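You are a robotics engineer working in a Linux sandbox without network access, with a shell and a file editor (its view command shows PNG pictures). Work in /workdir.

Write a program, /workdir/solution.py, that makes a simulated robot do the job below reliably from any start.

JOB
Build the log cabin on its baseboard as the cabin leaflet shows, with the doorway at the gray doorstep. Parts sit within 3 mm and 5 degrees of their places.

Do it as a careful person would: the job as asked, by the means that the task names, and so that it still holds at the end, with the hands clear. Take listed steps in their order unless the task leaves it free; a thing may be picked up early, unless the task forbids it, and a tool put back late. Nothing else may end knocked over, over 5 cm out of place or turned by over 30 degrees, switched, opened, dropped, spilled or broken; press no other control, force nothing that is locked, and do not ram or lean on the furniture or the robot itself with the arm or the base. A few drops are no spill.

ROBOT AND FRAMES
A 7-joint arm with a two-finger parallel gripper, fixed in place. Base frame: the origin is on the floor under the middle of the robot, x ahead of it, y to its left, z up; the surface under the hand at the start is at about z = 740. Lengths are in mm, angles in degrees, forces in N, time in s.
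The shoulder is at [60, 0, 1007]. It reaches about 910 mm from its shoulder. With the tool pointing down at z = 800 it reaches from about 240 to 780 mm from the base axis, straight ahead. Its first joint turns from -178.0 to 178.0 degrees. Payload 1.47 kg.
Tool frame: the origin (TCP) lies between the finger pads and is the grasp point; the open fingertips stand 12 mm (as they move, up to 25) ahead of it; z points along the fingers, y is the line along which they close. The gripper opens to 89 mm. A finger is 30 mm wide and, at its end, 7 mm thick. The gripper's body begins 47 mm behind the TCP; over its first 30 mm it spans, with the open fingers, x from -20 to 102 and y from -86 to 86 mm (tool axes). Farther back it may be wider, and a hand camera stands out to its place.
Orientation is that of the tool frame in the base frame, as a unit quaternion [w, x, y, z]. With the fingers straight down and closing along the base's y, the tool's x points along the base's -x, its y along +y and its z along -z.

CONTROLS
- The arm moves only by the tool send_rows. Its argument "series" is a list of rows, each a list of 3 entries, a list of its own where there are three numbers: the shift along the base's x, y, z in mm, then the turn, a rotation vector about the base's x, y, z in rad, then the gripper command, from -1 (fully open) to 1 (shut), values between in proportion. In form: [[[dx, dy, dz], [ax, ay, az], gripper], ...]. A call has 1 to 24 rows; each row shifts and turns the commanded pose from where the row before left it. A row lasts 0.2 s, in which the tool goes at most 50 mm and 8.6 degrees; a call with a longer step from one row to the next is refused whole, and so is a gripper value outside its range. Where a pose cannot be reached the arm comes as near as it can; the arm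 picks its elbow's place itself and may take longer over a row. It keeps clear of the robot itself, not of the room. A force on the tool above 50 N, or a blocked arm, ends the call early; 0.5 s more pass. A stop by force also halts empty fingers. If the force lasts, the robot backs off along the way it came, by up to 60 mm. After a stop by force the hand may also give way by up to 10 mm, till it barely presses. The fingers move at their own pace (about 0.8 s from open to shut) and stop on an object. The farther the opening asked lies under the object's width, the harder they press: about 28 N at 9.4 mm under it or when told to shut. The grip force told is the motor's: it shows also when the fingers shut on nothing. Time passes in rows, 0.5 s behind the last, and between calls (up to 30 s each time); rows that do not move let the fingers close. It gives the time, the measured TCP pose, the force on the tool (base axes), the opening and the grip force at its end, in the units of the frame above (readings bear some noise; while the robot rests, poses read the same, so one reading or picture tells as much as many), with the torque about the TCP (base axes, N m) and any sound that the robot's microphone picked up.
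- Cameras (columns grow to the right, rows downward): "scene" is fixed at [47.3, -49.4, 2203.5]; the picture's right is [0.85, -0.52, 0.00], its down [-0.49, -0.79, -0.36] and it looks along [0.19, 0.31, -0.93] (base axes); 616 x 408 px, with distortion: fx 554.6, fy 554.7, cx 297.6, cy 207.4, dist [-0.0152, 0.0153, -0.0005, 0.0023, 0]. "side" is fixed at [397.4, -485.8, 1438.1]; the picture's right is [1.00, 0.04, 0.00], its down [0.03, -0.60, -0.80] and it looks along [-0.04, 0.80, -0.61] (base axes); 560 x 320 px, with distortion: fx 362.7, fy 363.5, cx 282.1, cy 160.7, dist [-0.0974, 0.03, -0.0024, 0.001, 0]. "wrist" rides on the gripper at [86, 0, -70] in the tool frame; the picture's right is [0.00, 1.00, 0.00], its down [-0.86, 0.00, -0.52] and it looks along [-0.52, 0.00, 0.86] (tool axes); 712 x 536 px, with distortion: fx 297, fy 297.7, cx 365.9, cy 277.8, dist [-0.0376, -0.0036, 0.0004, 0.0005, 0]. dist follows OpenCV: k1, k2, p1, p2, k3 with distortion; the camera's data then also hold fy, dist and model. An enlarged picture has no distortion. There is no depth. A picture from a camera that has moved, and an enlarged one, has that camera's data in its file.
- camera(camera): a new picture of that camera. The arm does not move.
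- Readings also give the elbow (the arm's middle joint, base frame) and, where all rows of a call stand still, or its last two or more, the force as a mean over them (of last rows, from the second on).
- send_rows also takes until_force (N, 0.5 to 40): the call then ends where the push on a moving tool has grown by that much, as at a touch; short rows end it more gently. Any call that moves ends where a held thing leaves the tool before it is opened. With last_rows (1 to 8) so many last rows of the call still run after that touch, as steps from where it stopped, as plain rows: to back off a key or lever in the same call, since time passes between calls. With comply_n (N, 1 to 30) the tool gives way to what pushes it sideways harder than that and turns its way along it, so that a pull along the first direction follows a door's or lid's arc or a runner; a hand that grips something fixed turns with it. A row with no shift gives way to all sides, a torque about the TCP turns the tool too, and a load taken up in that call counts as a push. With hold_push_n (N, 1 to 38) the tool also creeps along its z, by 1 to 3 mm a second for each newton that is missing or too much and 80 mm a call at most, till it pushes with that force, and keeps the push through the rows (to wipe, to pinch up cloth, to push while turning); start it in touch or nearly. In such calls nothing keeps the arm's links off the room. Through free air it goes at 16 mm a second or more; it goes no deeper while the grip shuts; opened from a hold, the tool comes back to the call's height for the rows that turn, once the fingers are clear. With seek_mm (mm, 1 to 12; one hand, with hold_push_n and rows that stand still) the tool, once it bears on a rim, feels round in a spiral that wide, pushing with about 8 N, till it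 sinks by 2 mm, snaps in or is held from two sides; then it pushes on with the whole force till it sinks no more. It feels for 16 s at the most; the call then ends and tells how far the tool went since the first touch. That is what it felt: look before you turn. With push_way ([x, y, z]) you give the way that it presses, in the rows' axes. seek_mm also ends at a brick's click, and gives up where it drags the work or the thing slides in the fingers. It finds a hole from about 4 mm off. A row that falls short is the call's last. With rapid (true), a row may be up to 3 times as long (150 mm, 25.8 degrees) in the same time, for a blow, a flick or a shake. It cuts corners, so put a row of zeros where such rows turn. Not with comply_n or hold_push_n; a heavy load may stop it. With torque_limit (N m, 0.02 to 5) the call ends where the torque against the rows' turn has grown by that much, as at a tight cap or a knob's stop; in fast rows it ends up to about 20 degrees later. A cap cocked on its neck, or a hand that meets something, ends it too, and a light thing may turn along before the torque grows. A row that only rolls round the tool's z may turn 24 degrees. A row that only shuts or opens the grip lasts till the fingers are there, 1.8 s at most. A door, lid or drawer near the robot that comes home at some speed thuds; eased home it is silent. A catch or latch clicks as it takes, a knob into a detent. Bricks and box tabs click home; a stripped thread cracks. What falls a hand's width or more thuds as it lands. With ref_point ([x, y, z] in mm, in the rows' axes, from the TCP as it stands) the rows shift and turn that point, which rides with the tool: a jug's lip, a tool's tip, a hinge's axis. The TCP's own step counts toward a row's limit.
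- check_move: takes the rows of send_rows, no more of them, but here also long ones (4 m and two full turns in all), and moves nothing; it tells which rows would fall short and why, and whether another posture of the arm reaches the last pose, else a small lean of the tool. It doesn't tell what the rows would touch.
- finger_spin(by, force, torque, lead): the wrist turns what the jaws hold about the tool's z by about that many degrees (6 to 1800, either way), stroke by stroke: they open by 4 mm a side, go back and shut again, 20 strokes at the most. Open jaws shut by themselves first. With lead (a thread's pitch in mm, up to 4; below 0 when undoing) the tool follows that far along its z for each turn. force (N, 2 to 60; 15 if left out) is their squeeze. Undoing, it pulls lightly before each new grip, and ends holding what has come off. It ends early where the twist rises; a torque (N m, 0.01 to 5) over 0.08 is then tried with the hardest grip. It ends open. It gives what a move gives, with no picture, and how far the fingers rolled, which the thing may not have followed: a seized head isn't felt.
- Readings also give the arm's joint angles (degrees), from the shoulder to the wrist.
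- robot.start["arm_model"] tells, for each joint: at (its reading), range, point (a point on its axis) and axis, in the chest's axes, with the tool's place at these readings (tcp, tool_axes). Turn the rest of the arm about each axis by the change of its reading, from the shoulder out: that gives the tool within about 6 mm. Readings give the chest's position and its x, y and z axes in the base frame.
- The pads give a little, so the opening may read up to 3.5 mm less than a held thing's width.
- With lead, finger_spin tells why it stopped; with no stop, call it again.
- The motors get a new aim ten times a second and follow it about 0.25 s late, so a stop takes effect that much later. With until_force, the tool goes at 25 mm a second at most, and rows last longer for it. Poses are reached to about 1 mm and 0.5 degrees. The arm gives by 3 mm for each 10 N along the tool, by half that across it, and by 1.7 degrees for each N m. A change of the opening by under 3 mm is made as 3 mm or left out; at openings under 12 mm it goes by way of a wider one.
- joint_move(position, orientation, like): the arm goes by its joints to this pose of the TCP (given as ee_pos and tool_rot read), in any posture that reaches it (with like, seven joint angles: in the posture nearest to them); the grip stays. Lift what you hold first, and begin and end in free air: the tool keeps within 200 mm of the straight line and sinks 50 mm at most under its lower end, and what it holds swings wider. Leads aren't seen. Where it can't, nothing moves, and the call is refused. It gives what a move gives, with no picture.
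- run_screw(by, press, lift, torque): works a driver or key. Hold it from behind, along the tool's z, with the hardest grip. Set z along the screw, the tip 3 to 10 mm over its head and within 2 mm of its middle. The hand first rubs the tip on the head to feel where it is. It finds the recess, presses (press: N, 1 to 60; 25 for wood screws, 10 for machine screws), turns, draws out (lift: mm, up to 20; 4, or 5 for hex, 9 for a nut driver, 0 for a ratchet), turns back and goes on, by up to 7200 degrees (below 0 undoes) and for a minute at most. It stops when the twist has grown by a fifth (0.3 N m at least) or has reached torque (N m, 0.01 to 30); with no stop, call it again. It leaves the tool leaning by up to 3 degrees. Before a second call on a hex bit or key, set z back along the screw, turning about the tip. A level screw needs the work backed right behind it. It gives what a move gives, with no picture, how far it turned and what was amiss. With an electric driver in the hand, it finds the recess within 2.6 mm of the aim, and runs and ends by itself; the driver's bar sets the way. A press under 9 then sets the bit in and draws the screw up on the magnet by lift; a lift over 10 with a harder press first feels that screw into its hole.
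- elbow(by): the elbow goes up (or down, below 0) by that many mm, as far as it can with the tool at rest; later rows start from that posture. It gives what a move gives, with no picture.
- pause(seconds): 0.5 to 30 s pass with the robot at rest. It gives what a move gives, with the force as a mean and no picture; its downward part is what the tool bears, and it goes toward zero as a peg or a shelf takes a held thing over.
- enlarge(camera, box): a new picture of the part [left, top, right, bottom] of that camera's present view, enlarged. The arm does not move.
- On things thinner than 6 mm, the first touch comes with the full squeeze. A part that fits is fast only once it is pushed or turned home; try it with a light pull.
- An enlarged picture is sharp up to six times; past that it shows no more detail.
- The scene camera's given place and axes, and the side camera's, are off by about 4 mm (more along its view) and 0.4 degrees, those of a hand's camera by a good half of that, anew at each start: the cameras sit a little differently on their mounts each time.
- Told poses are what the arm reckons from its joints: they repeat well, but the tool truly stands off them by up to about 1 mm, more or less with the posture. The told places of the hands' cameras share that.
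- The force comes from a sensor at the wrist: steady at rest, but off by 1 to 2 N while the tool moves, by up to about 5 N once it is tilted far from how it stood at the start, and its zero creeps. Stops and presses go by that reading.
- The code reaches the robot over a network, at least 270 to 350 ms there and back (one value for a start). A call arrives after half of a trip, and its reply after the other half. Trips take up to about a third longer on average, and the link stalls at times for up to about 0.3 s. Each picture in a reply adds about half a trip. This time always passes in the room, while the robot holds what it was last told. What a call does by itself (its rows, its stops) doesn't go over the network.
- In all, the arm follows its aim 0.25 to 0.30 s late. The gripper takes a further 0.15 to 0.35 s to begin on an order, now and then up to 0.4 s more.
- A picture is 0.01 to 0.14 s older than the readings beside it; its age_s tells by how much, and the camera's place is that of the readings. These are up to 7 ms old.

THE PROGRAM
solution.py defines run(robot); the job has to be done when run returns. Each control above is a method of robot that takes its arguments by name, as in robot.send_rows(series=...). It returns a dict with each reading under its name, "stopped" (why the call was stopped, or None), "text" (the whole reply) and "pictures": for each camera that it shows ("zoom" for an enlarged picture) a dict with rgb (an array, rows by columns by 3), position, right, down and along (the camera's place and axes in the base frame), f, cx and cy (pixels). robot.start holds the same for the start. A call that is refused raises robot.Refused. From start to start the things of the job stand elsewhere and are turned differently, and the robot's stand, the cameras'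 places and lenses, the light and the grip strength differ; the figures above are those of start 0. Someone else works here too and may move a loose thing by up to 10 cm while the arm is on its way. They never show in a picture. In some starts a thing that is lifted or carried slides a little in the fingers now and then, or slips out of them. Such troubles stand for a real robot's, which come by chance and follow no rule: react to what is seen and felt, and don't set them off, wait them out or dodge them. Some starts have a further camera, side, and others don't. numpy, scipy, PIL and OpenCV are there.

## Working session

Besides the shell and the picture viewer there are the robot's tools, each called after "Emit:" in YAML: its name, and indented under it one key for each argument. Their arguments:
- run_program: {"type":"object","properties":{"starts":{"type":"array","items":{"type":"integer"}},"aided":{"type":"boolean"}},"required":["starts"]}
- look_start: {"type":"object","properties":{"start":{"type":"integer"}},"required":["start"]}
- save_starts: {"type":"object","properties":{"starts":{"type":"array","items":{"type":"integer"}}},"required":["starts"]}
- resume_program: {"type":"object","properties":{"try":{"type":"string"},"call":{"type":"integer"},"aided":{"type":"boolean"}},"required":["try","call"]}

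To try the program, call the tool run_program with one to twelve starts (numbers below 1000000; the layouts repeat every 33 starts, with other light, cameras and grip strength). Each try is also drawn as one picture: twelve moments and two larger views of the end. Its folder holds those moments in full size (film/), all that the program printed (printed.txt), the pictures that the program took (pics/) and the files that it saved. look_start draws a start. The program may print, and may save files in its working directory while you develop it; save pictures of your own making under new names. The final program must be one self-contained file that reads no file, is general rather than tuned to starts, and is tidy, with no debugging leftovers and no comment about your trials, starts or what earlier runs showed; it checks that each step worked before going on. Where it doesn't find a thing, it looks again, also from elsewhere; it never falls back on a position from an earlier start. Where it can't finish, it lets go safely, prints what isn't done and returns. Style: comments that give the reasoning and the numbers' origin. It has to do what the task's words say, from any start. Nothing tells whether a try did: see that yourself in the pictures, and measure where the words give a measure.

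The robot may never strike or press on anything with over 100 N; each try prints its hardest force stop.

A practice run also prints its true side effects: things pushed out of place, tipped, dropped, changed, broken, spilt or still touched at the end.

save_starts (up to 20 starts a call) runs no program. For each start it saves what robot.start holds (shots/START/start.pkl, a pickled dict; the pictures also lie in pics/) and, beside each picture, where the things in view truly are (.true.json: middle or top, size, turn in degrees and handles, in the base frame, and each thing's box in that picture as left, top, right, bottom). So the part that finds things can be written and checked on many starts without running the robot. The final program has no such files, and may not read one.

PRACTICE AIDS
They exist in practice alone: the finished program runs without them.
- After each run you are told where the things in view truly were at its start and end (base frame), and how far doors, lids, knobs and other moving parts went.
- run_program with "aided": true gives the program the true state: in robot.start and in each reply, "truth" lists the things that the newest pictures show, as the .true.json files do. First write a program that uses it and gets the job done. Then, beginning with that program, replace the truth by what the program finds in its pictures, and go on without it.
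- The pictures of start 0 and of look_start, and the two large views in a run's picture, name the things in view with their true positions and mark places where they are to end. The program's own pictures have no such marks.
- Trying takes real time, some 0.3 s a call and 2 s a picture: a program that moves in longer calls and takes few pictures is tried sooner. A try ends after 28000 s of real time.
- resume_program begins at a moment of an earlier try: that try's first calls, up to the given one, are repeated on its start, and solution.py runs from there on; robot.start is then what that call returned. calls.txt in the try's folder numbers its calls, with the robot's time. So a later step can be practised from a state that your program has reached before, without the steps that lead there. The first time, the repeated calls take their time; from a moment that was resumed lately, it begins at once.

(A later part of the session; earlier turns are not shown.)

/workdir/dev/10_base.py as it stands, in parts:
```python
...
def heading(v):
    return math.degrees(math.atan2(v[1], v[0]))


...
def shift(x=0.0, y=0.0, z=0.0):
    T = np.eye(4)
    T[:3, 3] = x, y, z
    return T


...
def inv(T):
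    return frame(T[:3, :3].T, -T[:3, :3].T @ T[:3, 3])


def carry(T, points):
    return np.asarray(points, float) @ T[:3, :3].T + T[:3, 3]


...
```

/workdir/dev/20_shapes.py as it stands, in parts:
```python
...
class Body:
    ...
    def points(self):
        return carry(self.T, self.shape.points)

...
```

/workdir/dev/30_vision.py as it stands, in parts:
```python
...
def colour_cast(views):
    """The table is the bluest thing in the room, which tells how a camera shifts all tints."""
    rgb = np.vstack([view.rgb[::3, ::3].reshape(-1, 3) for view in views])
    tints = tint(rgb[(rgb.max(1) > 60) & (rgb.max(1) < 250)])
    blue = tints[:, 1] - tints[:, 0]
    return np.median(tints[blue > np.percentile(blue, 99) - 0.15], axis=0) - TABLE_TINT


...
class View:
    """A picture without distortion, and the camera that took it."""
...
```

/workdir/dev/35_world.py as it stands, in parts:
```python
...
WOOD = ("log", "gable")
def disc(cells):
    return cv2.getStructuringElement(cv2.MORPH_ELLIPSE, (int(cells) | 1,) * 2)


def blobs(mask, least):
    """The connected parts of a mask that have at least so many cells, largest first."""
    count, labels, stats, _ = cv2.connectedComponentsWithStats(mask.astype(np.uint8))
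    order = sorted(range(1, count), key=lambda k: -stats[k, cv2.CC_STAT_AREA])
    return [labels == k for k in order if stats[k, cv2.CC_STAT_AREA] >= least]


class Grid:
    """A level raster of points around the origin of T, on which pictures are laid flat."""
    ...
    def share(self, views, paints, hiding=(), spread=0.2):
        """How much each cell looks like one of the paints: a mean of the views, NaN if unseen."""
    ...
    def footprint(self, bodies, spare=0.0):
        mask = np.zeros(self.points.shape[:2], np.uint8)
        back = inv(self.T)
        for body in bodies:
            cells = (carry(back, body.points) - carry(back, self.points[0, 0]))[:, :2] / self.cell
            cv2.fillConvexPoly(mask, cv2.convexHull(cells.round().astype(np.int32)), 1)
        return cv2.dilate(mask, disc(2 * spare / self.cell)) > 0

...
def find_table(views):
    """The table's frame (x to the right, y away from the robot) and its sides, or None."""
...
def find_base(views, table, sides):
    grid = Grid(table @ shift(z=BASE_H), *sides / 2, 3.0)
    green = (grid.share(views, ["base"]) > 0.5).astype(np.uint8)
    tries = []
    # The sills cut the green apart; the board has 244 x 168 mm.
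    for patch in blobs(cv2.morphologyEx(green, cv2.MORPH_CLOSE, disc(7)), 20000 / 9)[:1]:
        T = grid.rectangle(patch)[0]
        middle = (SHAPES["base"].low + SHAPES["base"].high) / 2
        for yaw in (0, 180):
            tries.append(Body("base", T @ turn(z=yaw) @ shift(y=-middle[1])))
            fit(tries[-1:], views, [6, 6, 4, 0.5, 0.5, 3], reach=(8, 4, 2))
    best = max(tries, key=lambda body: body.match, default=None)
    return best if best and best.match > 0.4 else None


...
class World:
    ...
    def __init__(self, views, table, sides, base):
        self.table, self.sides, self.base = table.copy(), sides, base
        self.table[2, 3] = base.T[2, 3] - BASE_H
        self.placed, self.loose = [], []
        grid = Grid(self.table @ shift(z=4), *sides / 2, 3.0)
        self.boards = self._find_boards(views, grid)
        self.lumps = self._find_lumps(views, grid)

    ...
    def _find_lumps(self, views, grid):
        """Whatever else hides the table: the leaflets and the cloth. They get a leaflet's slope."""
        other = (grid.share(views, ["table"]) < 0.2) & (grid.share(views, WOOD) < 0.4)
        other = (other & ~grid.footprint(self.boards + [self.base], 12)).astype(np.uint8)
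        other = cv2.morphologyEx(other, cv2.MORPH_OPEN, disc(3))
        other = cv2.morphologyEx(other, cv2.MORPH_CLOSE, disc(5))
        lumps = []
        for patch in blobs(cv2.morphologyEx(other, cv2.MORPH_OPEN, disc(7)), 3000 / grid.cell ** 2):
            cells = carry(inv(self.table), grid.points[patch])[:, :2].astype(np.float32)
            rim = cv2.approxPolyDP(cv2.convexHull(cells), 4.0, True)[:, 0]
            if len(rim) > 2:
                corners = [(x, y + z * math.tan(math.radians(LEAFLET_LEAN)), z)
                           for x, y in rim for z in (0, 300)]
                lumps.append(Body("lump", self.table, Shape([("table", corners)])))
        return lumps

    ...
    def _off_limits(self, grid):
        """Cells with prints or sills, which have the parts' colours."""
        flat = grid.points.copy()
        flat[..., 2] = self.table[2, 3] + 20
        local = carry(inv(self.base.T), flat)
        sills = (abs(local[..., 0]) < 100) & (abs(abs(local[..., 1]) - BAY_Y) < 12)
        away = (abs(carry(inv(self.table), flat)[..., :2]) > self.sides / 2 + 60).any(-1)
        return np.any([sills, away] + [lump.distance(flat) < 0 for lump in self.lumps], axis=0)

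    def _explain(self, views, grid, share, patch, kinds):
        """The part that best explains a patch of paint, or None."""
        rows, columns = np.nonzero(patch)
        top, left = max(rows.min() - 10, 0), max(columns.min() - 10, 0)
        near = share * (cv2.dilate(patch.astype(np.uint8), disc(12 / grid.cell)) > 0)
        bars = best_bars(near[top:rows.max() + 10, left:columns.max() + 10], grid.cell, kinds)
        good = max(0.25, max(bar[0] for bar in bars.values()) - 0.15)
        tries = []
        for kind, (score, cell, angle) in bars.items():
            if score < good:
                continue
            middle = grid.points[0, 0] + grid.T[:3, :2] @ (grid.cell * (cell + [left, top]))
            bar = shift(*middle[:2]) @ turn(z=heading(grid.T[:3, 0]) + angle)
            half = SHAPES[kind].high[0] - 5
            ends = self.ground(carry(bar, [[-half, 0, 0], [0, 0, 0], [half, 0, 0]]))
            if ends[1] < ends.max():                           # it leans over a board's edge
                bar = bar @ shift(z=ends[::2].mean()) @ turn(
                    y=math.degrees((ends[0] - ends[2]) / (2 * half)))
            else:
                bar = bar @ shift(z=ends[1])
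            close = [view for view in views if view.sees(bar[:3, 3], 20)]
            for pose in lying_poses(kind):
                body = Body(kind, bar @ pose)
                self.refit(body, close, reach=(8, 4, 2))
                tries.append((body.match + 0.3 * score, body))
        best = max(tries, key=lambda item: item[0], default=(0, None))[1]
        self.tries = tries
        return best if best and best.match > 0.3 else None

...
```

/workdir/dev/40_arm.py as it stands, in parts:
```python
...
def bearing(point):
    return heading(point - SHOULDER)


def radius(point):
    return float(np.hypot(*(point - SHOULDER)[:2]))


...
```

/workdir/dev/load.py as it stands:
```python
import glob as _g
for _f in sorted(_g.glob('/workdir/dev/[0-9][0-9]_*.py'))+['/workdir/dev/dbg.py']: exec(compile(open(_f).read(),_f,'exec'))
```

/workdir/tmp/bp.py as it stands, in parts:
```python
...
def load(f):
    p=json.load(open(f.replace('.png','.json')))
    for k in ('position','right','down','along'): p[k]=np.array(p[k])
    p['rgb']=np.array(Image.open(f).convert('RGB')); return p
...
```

View /workdir/start0/pics/000_scene.png

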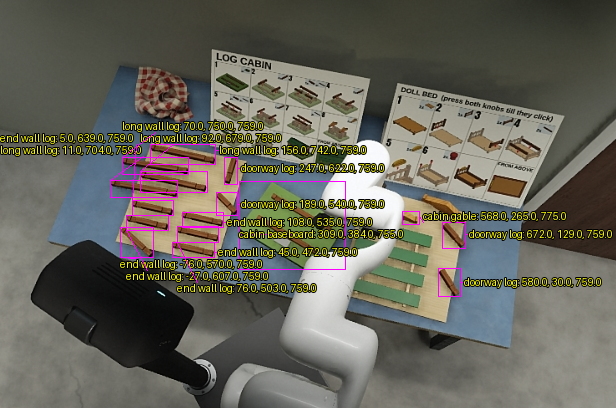

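View /workdir/start0/pics/000_wrist.png

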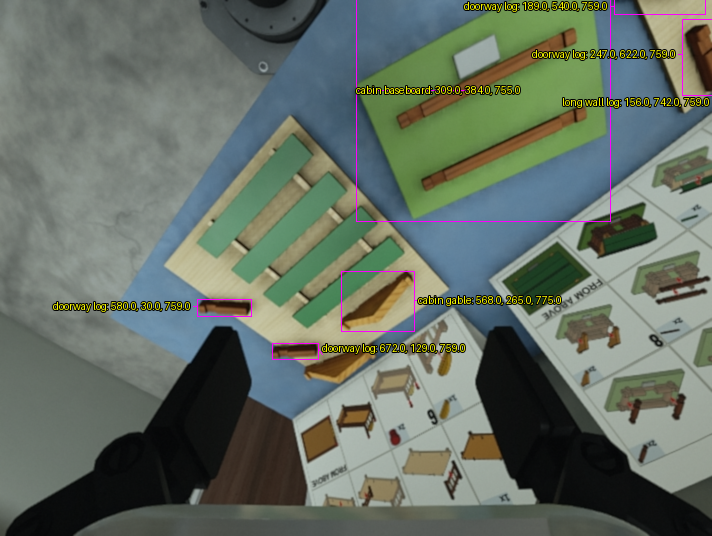

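View /workdir/tmp/a.png

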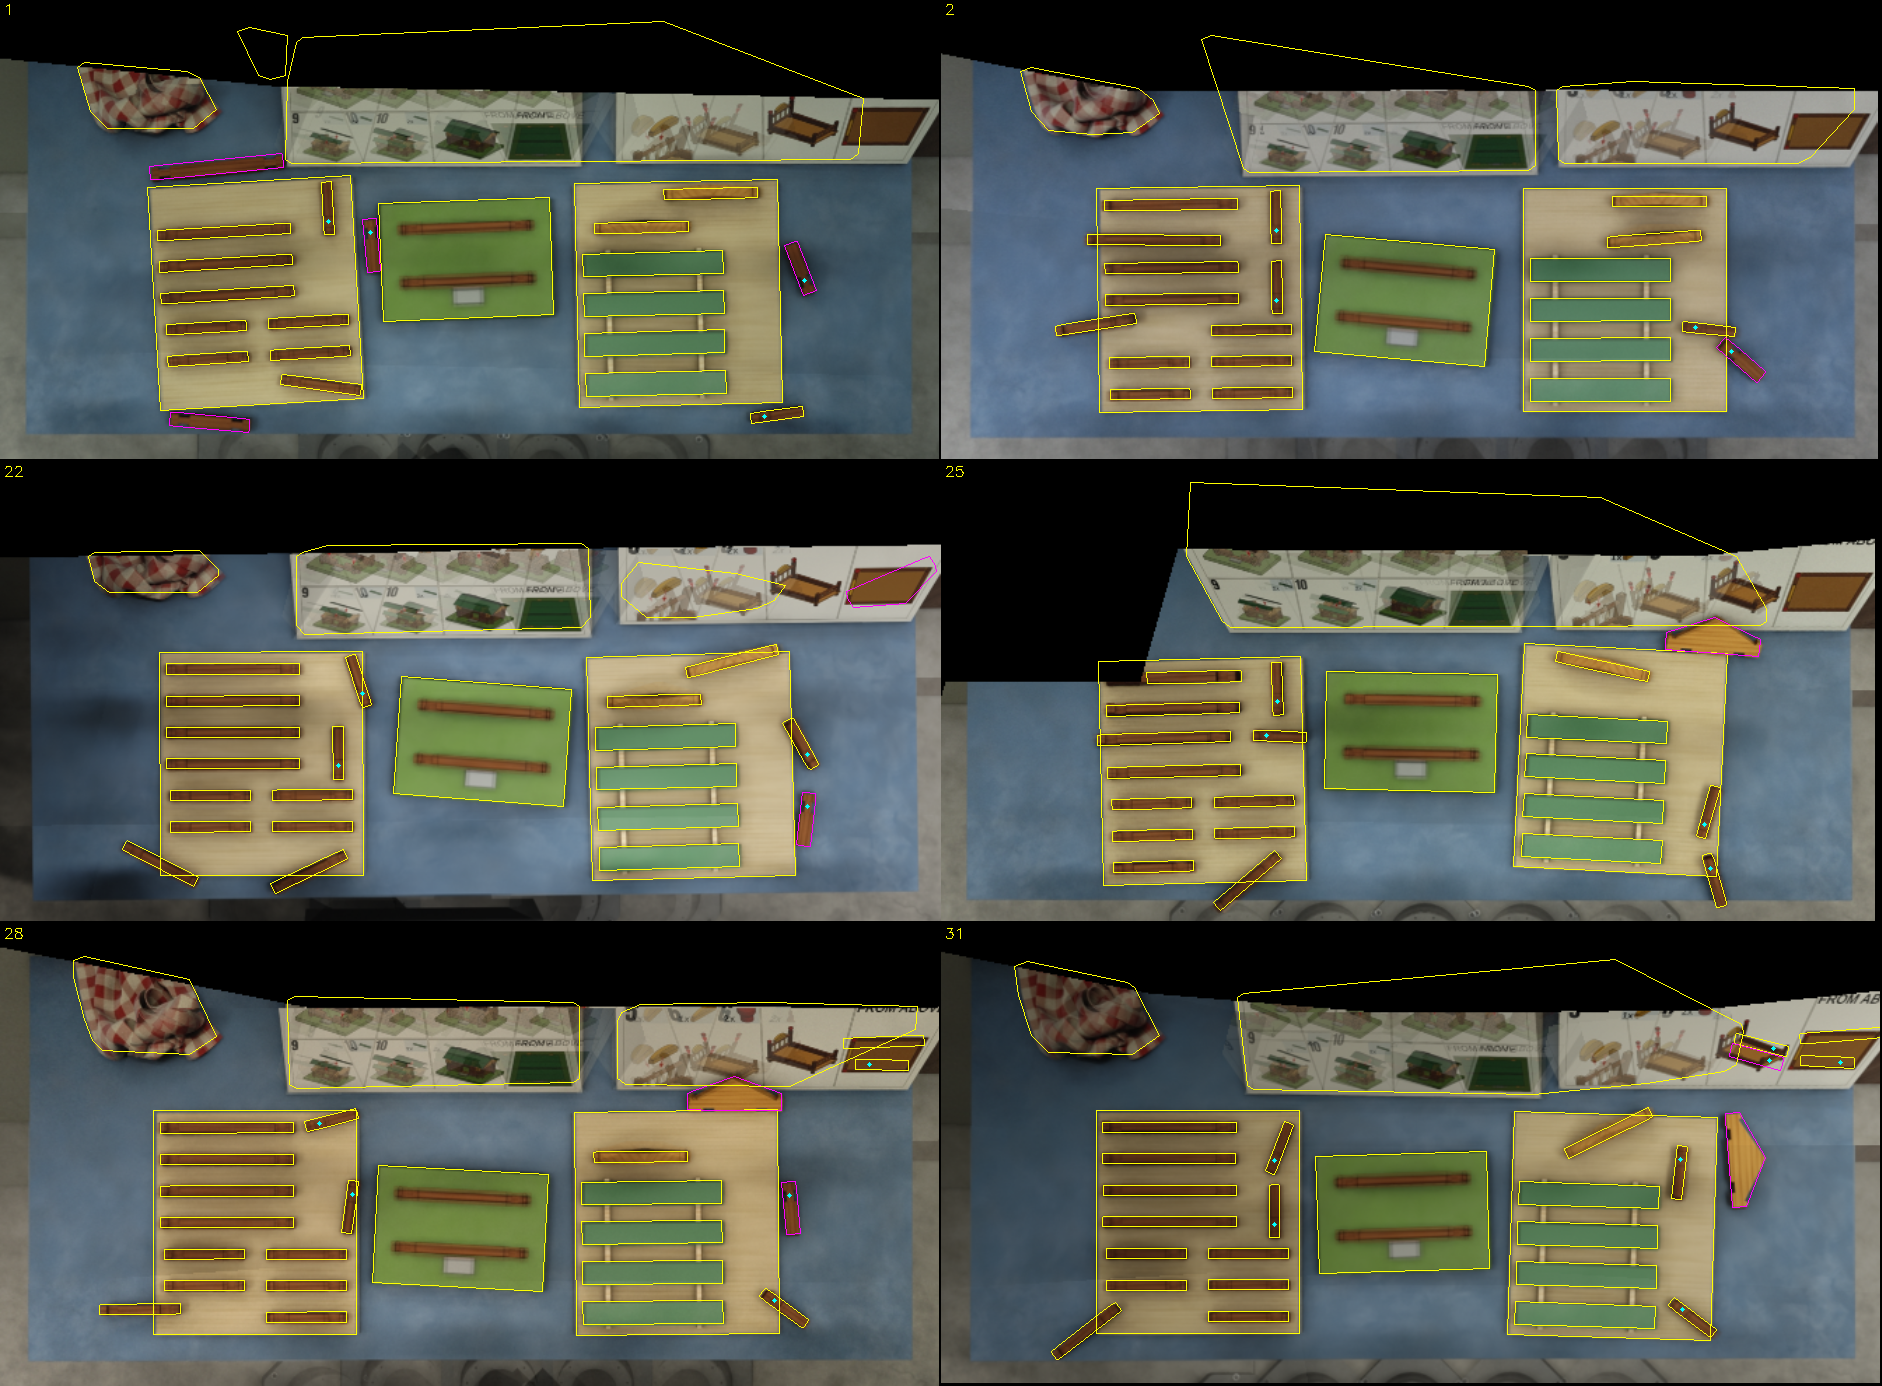

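View /workdir/runs/005_start13/pics/052_zoom.png

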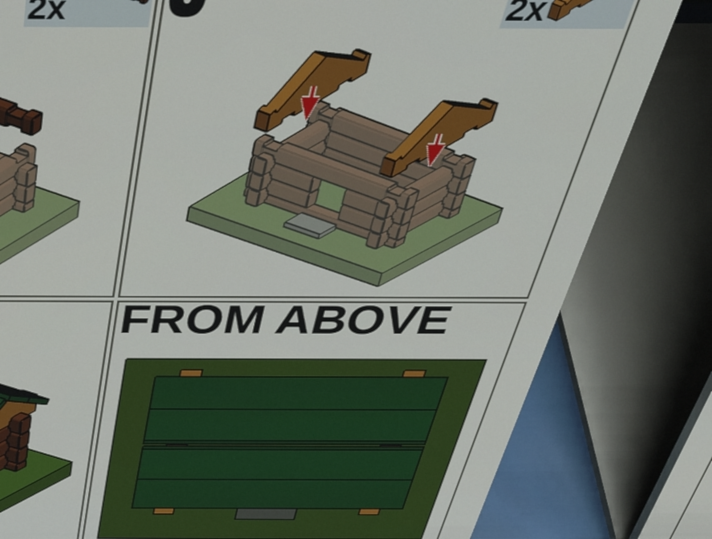

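```bash
cd /workdir; python3 - <<'E'
s=open('dev/35_world.py').read()
old=s[s.index("        other = (grid.share(views, [\"table\"]) < 0.2)"):s.index("            cells = carry(inv(self.table), grid.points[patch])")]
new='''        other = (grid.share(views, ["table"], spread=0.14) < 0.15) & (grid.share(views, WOOD) < 0.4)
        other = (other & ~grid.footprint(self.boards + [self.base], 12)).astype(np.uint8)
        # Shadows are thin and go; the brown prints on a leaflet are holes and get filled.
        other = cv2.morphologyEx(other, cv2.MORPH_OPEN, disc(3))
        for patch in blobs(other, 3000 / grid.cell ** 2):
            outlines = cv2.findContours(patch.astype(np.uint8), cv2.RETR_EXTERNAL,
                                        cv2.CHAIN_APPROX_SIMPLE)[0]
            cv2.drawContours(other, outlines, -1, 1, cv2.FILLED)
        other = cv2.morphologyEx(other, cv2.MORPH_CLOSE, disc(5))
        other = cv2.dilate(cv2.morphologyEx(other, cv2.MORPH_OPEN, disc(7)), disc(3))
        lumps = []
        for patch in blobs(other, 3000 / grid.cell ** 2):
'''
s=s.replace(old,new).replace("best.match > 0.3 else None","best.match > 0.4 else None")
s=s.replace("grid = Grid(self.table @ shift(z=4), *sides / 2, 3.0)","grid = Grid(self.table @ shift(z=4), *sides / 2 + [30, 0], 3.0)")
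open('dev/35_world.py','w').write(s)
E
python3 tmp/t10.py 1 2 22 25 28 31
cat > tmp/t11.py <<'E'
exec(open('/workdir/dev/load.py').read())
for s in range(33):
    st=pickle.load(open(f'shots/{s}/start.pkl','rb'))
    V=[View(st['pictures']['scene']),View(st['pictures']['wrist'],89)]
    for v in V: v.cast=colour_cast([v])
    r=find_table(V[:1]); 
    tr=json.load(open(f'shots/{s}/pics/000_scene.true.json'))['things']; bb=[t for t in tr if 'baseb' in t['name']]
    T,sd=r
    print(s,'ee',np.round(st['ee_pos']),'b %.0f'%bearing(np.array(st['ee_pos'])),'J7',st['joint angles'][6],'tab',T[:2,3].round(),'n %.0f'%heading(T[:3,1]),sd.round(),'base b %.0f r %.0f'%(bearing(np.array(bb[0]['centre'])),radius(np.array(bb[0]['centre']))) if bb else None)
E
python3 tmp/t11.py
```

```text
1 [1281.  595.] base [409.  373.4 756.3] yaw -42.9 pitch -0.1 roll -0.0 m 0.76 mount [-0.87 -1.03  1.68  0.11  0.19 -0.03] table z 740.4
 boards [np.float64(0.8), np.float64(0.79)] lumps 3 parts {'long': 4, 'end': 6, 'door': 3, 'gable': 0, 'slat': 2} t 3 5
2 [1278.  595.] base [448.8 179.3 755.9] yaw -95.0 pitch -0.0 roll -0.1 m 0.73 mount [-0.64  1.57 -1.41 -0.18  0.09  0.13] table z 740.2
 boards [np.float64(0.76), np.float64(0.76)] lumps 4 parts {'long': 4, 'end': 6, 'door': 4, 'gable': 0, 'slat': 4} t 3 3
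    long [585.5 513.8 760.7] yaw -89.3 pitch 0.9 roll -3.5 m 0.83 | long wall log [-0.5  0.8  1.7] 0
22 [1283.  595.] base [423.3 -42.3 755.9] yaw -94.9 pitch 0.0 roll 0.0 m 0.73 mount [ 0.58  0.51  5.34 -0.17  0.32  0.07] table z 740.2
 boards [np.float64(0.7), np.float64(0.72)] lumps 4 parts {'long': 4, 'end': 6, 'door': 3, 'gable': 1, 'slat': 4} t 3 4
    long [530.9 313.1 759. ] yaw -90.5 pitch 0.3 roll -4.6 m 0.82 | long wall log [-0.1  1.1 -0. ] 0
25 [1273.  595.] base [408.  431.3 755.6] yaw -46.2 pitch 0.1 roll 0.0 m 0.76 mount [ 1.36  1.24 -3.89 -0.18  0.13 -0.14] table z 739.8
 boards [np.float64(0.76), np.float64(0.65)] lumps 2 parts {'long': 3, 'end': 6, 'door': 3, 'gable': 1, 'slat': 2} t 3 3
    long [190.5 694.6 760.4] yaw -43.5 pitch -0.1 roll -4.4 m 0.77 | long wall log [-0.5 -0.4  1.4] 0
    long [129.1 630.4 759.8] yaw -43.7 pitch 0.2 roll 4.3 m 0.73 | long wall log [0.1 0.4 0.8] 0
    gable [244.3 704.6 787.3] yaw -43.5 pitch -1.9 roll 3.1 m 0.56 | long wall log [ 22.3 -23.4  28.3] 0
28 [1281.  598.] base [254.  440.5 756.5] yaw -47.9 pitch 0.0 roll 0.0 m 0.74 mount [-0.09 -0.49 -0.33 -0.09  0.08 -0.14] table z 739.8
 boards [np.float64(0.69), np.float64(0.77)] lumps 4 parts {'long': 4, 'end': 6, 'door': 3, 'gable': 1, 'slat': 4} t 3 4
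    long [120.6 777.6 758.8] yaw -44.9 pitch -0.5 roll -4.2 m 0.80 | long wall log [ 0.6 -0.4 -0.2] 0
31 [1281.  595.] base [411.  456.6 756.8] yaw -43.1 pitch 0.1 roll 0.2 m 0.73 mount [ 0.12 -0.3  -0.98 -0.1   0.31 -0.  ] table z 740.9
 boards [np.float64(0.77), np.float64(0.77)] lumps 3 parts {'long': 4, 'end': 6, 'door': 3, 'gable': 0, 'slat': 3} t 3 3
    slat [564.4 258.7 764. ] yaw 133.4 pitch -0.3 roll 0.6 m 0.48 | cabin gable [-133.6  -70.3  -11. ] 0
    door [597.1  57.7 761.8] yaw 97.6 pitch 0.6 roll -0.1 m 0.78 | doorway log [1.1 0.7 2.8] 0
0 ee [ 386.  248. 1061.] b 37 J7 -141.3 tab [363. 483.] n 46 [1282.  598.] base b 57 r 458
1 ee [ 104.  479. 1000.] b 85 J7 -95.2 tab [431. 410.] n 45 [1204.  599.] base b 47 r 511
2 ee [ 433. -165. 1014.] b -24 J7 153.5 tab [551. 170.] n -0 [1284.  594.] base b 25 r 428
3 ee [121. 400. 991.] b 81 J7 -98.7 tab [337. 510.] n 45 [1281.  598.] base b 63 r 530
4 ee [ 409.   89. 1042.] b 14 J7 -133.5 tab [544. -29.] n -0 [1272.  590.] base b -4 r 414
5 ee [ 334.  351. 1056.] b 52 J7 -128.0 tab [412. 445.] n 45 [1279.  599.] base b 51 r 521
6 ee [300. 414. 985.] b 60 J7 -120.1 tab [482. 425.] n 45 [1286.  598.] base b 44 r 536
7 ee [ 421. -329. 1066.] b -42 J7 138.1 tab [491. -46.] n -0 [1296.  606.] base b -8 r 343
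8 ee [ 129.  405. 1060.] b 80 J7 -100.1 tab [362. 485.] n 45 [1269.  598.] base b 58 r 490
9 ee [ 391.  -25. 1066.] b -4 J7 -159.0 tab [539. 147.] n 0 [1238.  591.] base b 13 r 458
10 ee [ 433.   71. 1065.] b 11 J7 -139.5 tab [548. 155.] n -0 [1230.  600.] base b 15 r 457
11 ee [ 460.  -49. 1076.] b -7 J7 138.8 tab [506. 122.] n -0 [1272.  600.] base b 17 r 401
12 ee [462. 268. 992.] b 34 J7 -145.9 tab [356. 392.] n 44 [1275.  727.] base b 55 r 454
13 ee [453.   6. 986.] b 1 J7 -145.9 tab [407. 440.] n 45 [1294.  607.] base b 54 r 467
14 ee [ 460.   55. 1033.] b 8 J7 -139.5 tab [488. 488.] n 45 [1247.  594.] base b 52 r 580
15 ee [459.  62. 992.] b 9 J7 -138.1 tab [395. 506.] n 45 [1286.  598.] base b 58 r 546
16 ee [  48.  518. 1004.] b 91 J7 -88.7 tab [418. 517.] n 44 [1289.  599.] base b 57 r 540
17 ee [ 274.  417. 1063.] b 63 J7 -117.1 tab [467. 443.] n 45 [1281.  602.] base b 46 r 521
18 ee [346. 139. 995.] b 26 J7 -139.7 tab [551. 122.] n -0 [1272.  594.] base b 16 r 453
19 ee [ 414.  336. 1057.] b 44 J7 -136.5 tab [353. 596.] n 45 [1209.  607.] base b 61 r 564
20 ee [ 146.  489. 1025.] b 80 J7 -100.0 tab [362. 539.] n 45 [1277.  590.] base b 62 r 546
21 ee [ 344.  112. 1058.] b 22 J7 -135.4 tab [548. 164.] n -0 [1284.  600.] base b 22 r 456
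22 ee [ 454.  -90. 1031.] b -13 J7 132.0 tab [500. -25.] n -0 [1278.  600.] base b -7 r 367
23 ee [ 447. -121. 1016.] b -17 J7 127.8 tab [482. 128.] n -0 [1284.  600.] base b 17 r 358
24 ee [ 408.  102. 1032.] b 16 J7 -143.2 tab [500. 149.] n -0 [1194.  600.] base b 18 r 359
25 ee [194. 488. 985.] b 75 J7 -105.2 tab [460. 459.] n 45 [1256.  598.] base b 51 r 555
26 ee [ 477. -240.  997.] b -30 J7 150.2 tab [543. 118.] n -1 [1276.  592.] base b 17 r 417
27 ee [ 419.  198. 1019.] b 29 J7 -127.8 tab [413. 500.] n 45 [1286.  598.] base b 56 r 571
28 ee [ 384.  258. 1076.] b 39 J7 -140.8 tab [337. 514.] n 45 [1281.  596.] base b 66 r 482
29 ee [473.  82. 987.] b 11 J7 -141.6 tab [350.  87.] n -14 [1298.  882.] base b 9 r 409
30 ee [ 174.  392. 1078.] b 74 J7 -106.3 tab [362. 540.] n 45 [1279.  592.] base b 64 r 525
31 ee [ 376.  132. 1095.] b 23 J7 -138.8 tab [473. 518.] n 45 [1286.  598.] base b 52 r 575
32 ee [ 174.  312. 1062.] b 70 J7 -111.0 tab [442. 546.] n 45 [1277.  594.] base b 56 r 575
```

View /workdir/tmp/a.png

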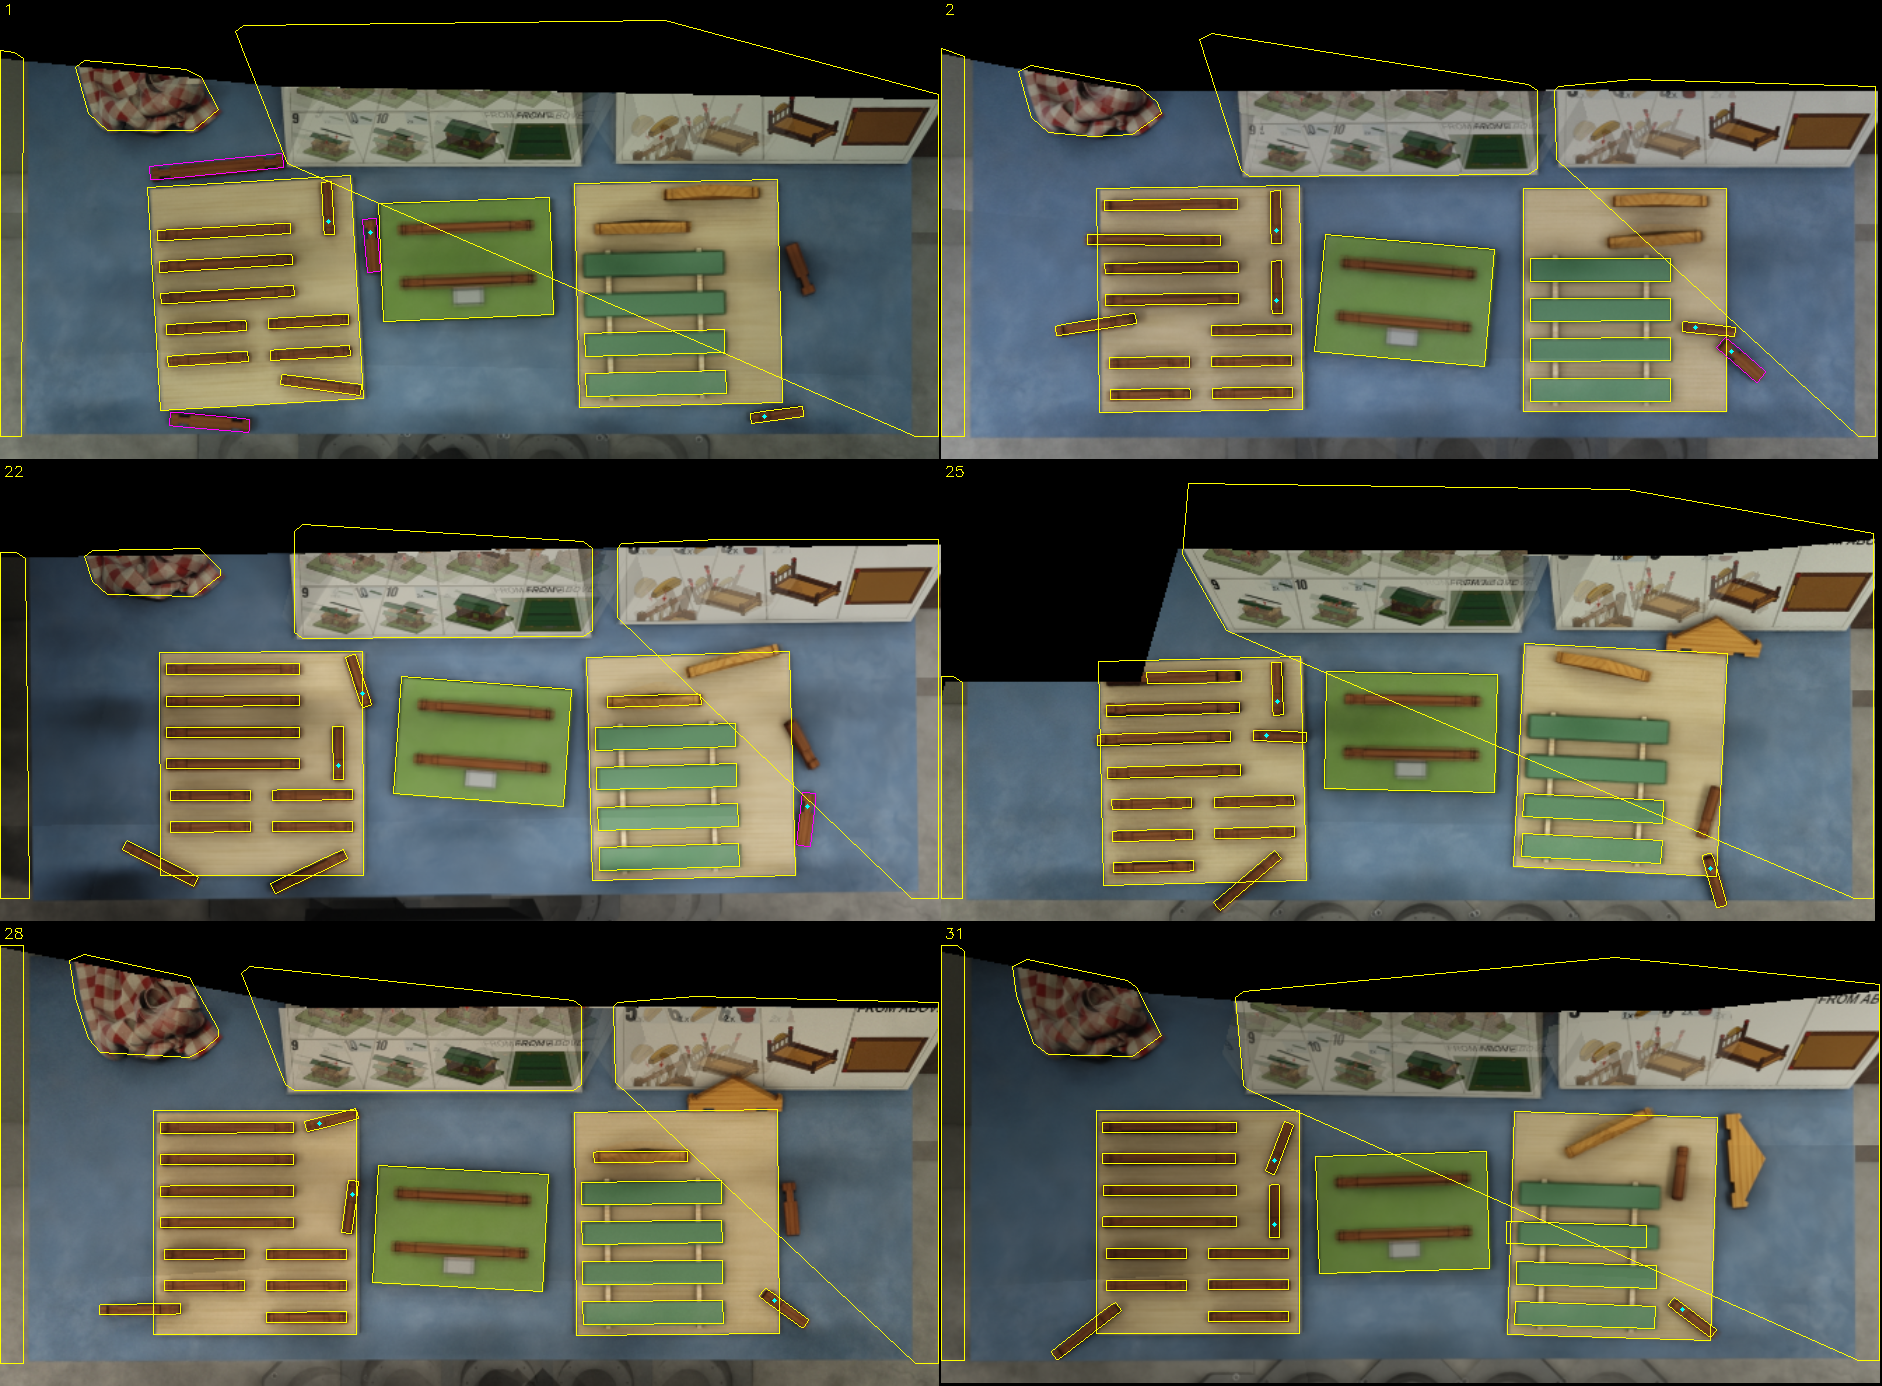

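```bash
cd /workdir; python3 - <<'E'
s=open('dev/35_world.py').read()
s=s.replace("*sides / 2 + [30, 0], 3.0)","*sides / 2 - 6, 3.0)")
s=s.replace("> self.sides / 2 + 60).any(-1)","> self.sides / 2 + [-12, 60]).any(-1)")
s=s.replace("        self.tries = tries\n","")
open('dev/35_world.py','w').write(s)
E
python3 tmp/t10.py 1 2 22 25 28 31 | grep -v "^    "; cat runs/011_start1/calls.txt | head -20; ls runs/011_start1; cat runs/011_start1/pics/002_zoom.json; python3 -c "
import pickle
st=pickle.load(open('shots/0/start.pkl','rb')); print(st.keys()); print({k:v for k,v in st['pictures']['wrist'].items() if k!='rgb'})"
```

```text
1 [1281.  595.] base [409.  373.4 756.3] yaw -42.9 pitch -0.1 roll -0.0 m 0.76 mount [-0.87 -1.03  1.68  0.11  0.19 -0.03] table z 740.4
 boards [np.float64(0.8), np.float64(0.79)] lumps 2 parts {'long': 4, 'end': 6, 'door': 4, 'gable': 2, 'slat': 4} t 4 6
2 [1278.  595.] base [448.8 179.3 755.9] yaw -95.0 pitch -0.0 roll -0.1 m 0.73 mount [-0.64  1.57 -1.41 -0.18  0.09  0.13] table z 740.2
 boards [np.float64(0.76), np.float64(0.76)] lumps 3 parts {'long': 4, 'end': 6, 'door': 4, 'gable': 2, 'slat': 4} t 3 5
22 [1283.  595.] base [423.3 -42.3 755.9] yaw -94.9 pitch 0.0 roll 0.0 m 0.73 mount [ 0.58  0.51  5.34 -0.17  0.32  0.07] table z 740.2
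 boards [np.float64(0.7), np.float64(0.72)] lumps 3 parts {'long': 4, 'end': 6, 'door': 4, 'gable': 2, 'slat': 4} t 4 6
25 [1273.  595.] base [408.  431.3 755.6] yaw -46.2 pitch 0.1 roll 0.0 m 0.76 mount [ 1.36  1.24 -3.89 -0.18  0.13 -0.14] table z 739.8
 boards [np.float64(0.76), np.float64(0.65)] lumps 1 parts {'long': 3, 'end': 6, 'door': 4, 'gable': 3, 'slat': 4} t 4 5
28 [1281.  598.] base [254.  440.5 756.5] yaw -47.9 pitch 0.0 roll 0.0 m 0.74 mount [-0.09 -0.49 -0.33 -0.09  0.08 -0.14] table z 739.8
 boards [np.float64(0.69), np.float64(0.77)] lumps 3 parts {'long': 4, 'end': 6, 'door': 4, 'gable': 2, 'slat': 4} t 3 5
31 [1281.  595.] base [411.  456.6 756.8] yaw -43.1 pitch 0.1 roll 0.2 m 0.73 mount [ 0.12 -0.3  -0.98 -0.1   0.31 -0.  ] table z 740.9
 boards [np.float64(0.77), np.float64(0.77)] lumps 2 parts {'long': 4, 'end': 6, 'door': 4, 'gable': 2, 'slat': 4} t 3 5
1 1.4 s send_rows
2 6.2 s send_rows
3 7.5 s pause
4 7.8 s enlarge
5 10.0 s send_rows
6 11.3 s pause
7 11.6 s enlarge
8 14.0 s send_rows
9 15.3 s pause
10 15.6 s enlarge
11 17.8 s send_rows
12 19.1 s pause
13 19.4 s enlarge
14 21.6 s send_rows
15 22.9 s pause
16 23.2 s enlarge
17 25.6 s send_rows
18 26.9 s pause
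19 27.1 s enlarge
20 29.4 s send_rows
calls.txt
film
film.png
log.pkl
pics
printed.txt
solution.py
dict_keys(['stopped', 'text', 'clock', 'ee_pos', 'tool_rot', 'contact_force', 'ft_torque', 'opening', 'grip_force', 'joint angles', 'elbow', 'chest position', 'chest axes', 'pictures', 'arm_model'])
{'position': array([ 299.5,  248.3, 1131.4]), 'right': array([ 0.0014,  1.    , -0.001 ]), 'down': array([ 8.547e-01, -7.000e-04,  5.192e-01]), 'along': array([ 0.5192, -0.0016, -0.8547]), 'f': 297.0, 'cx': 365.9, 'cy': 277.8, 'fy': 297.7, 'dist': array([-0.0376, -0.0036,  0.0004,  0.0005,  0.    ]), 'model': 'radial', 'age_s': 0.068}cat: runs/011_start1/pics/002_zoom.json: No such file or directory
```

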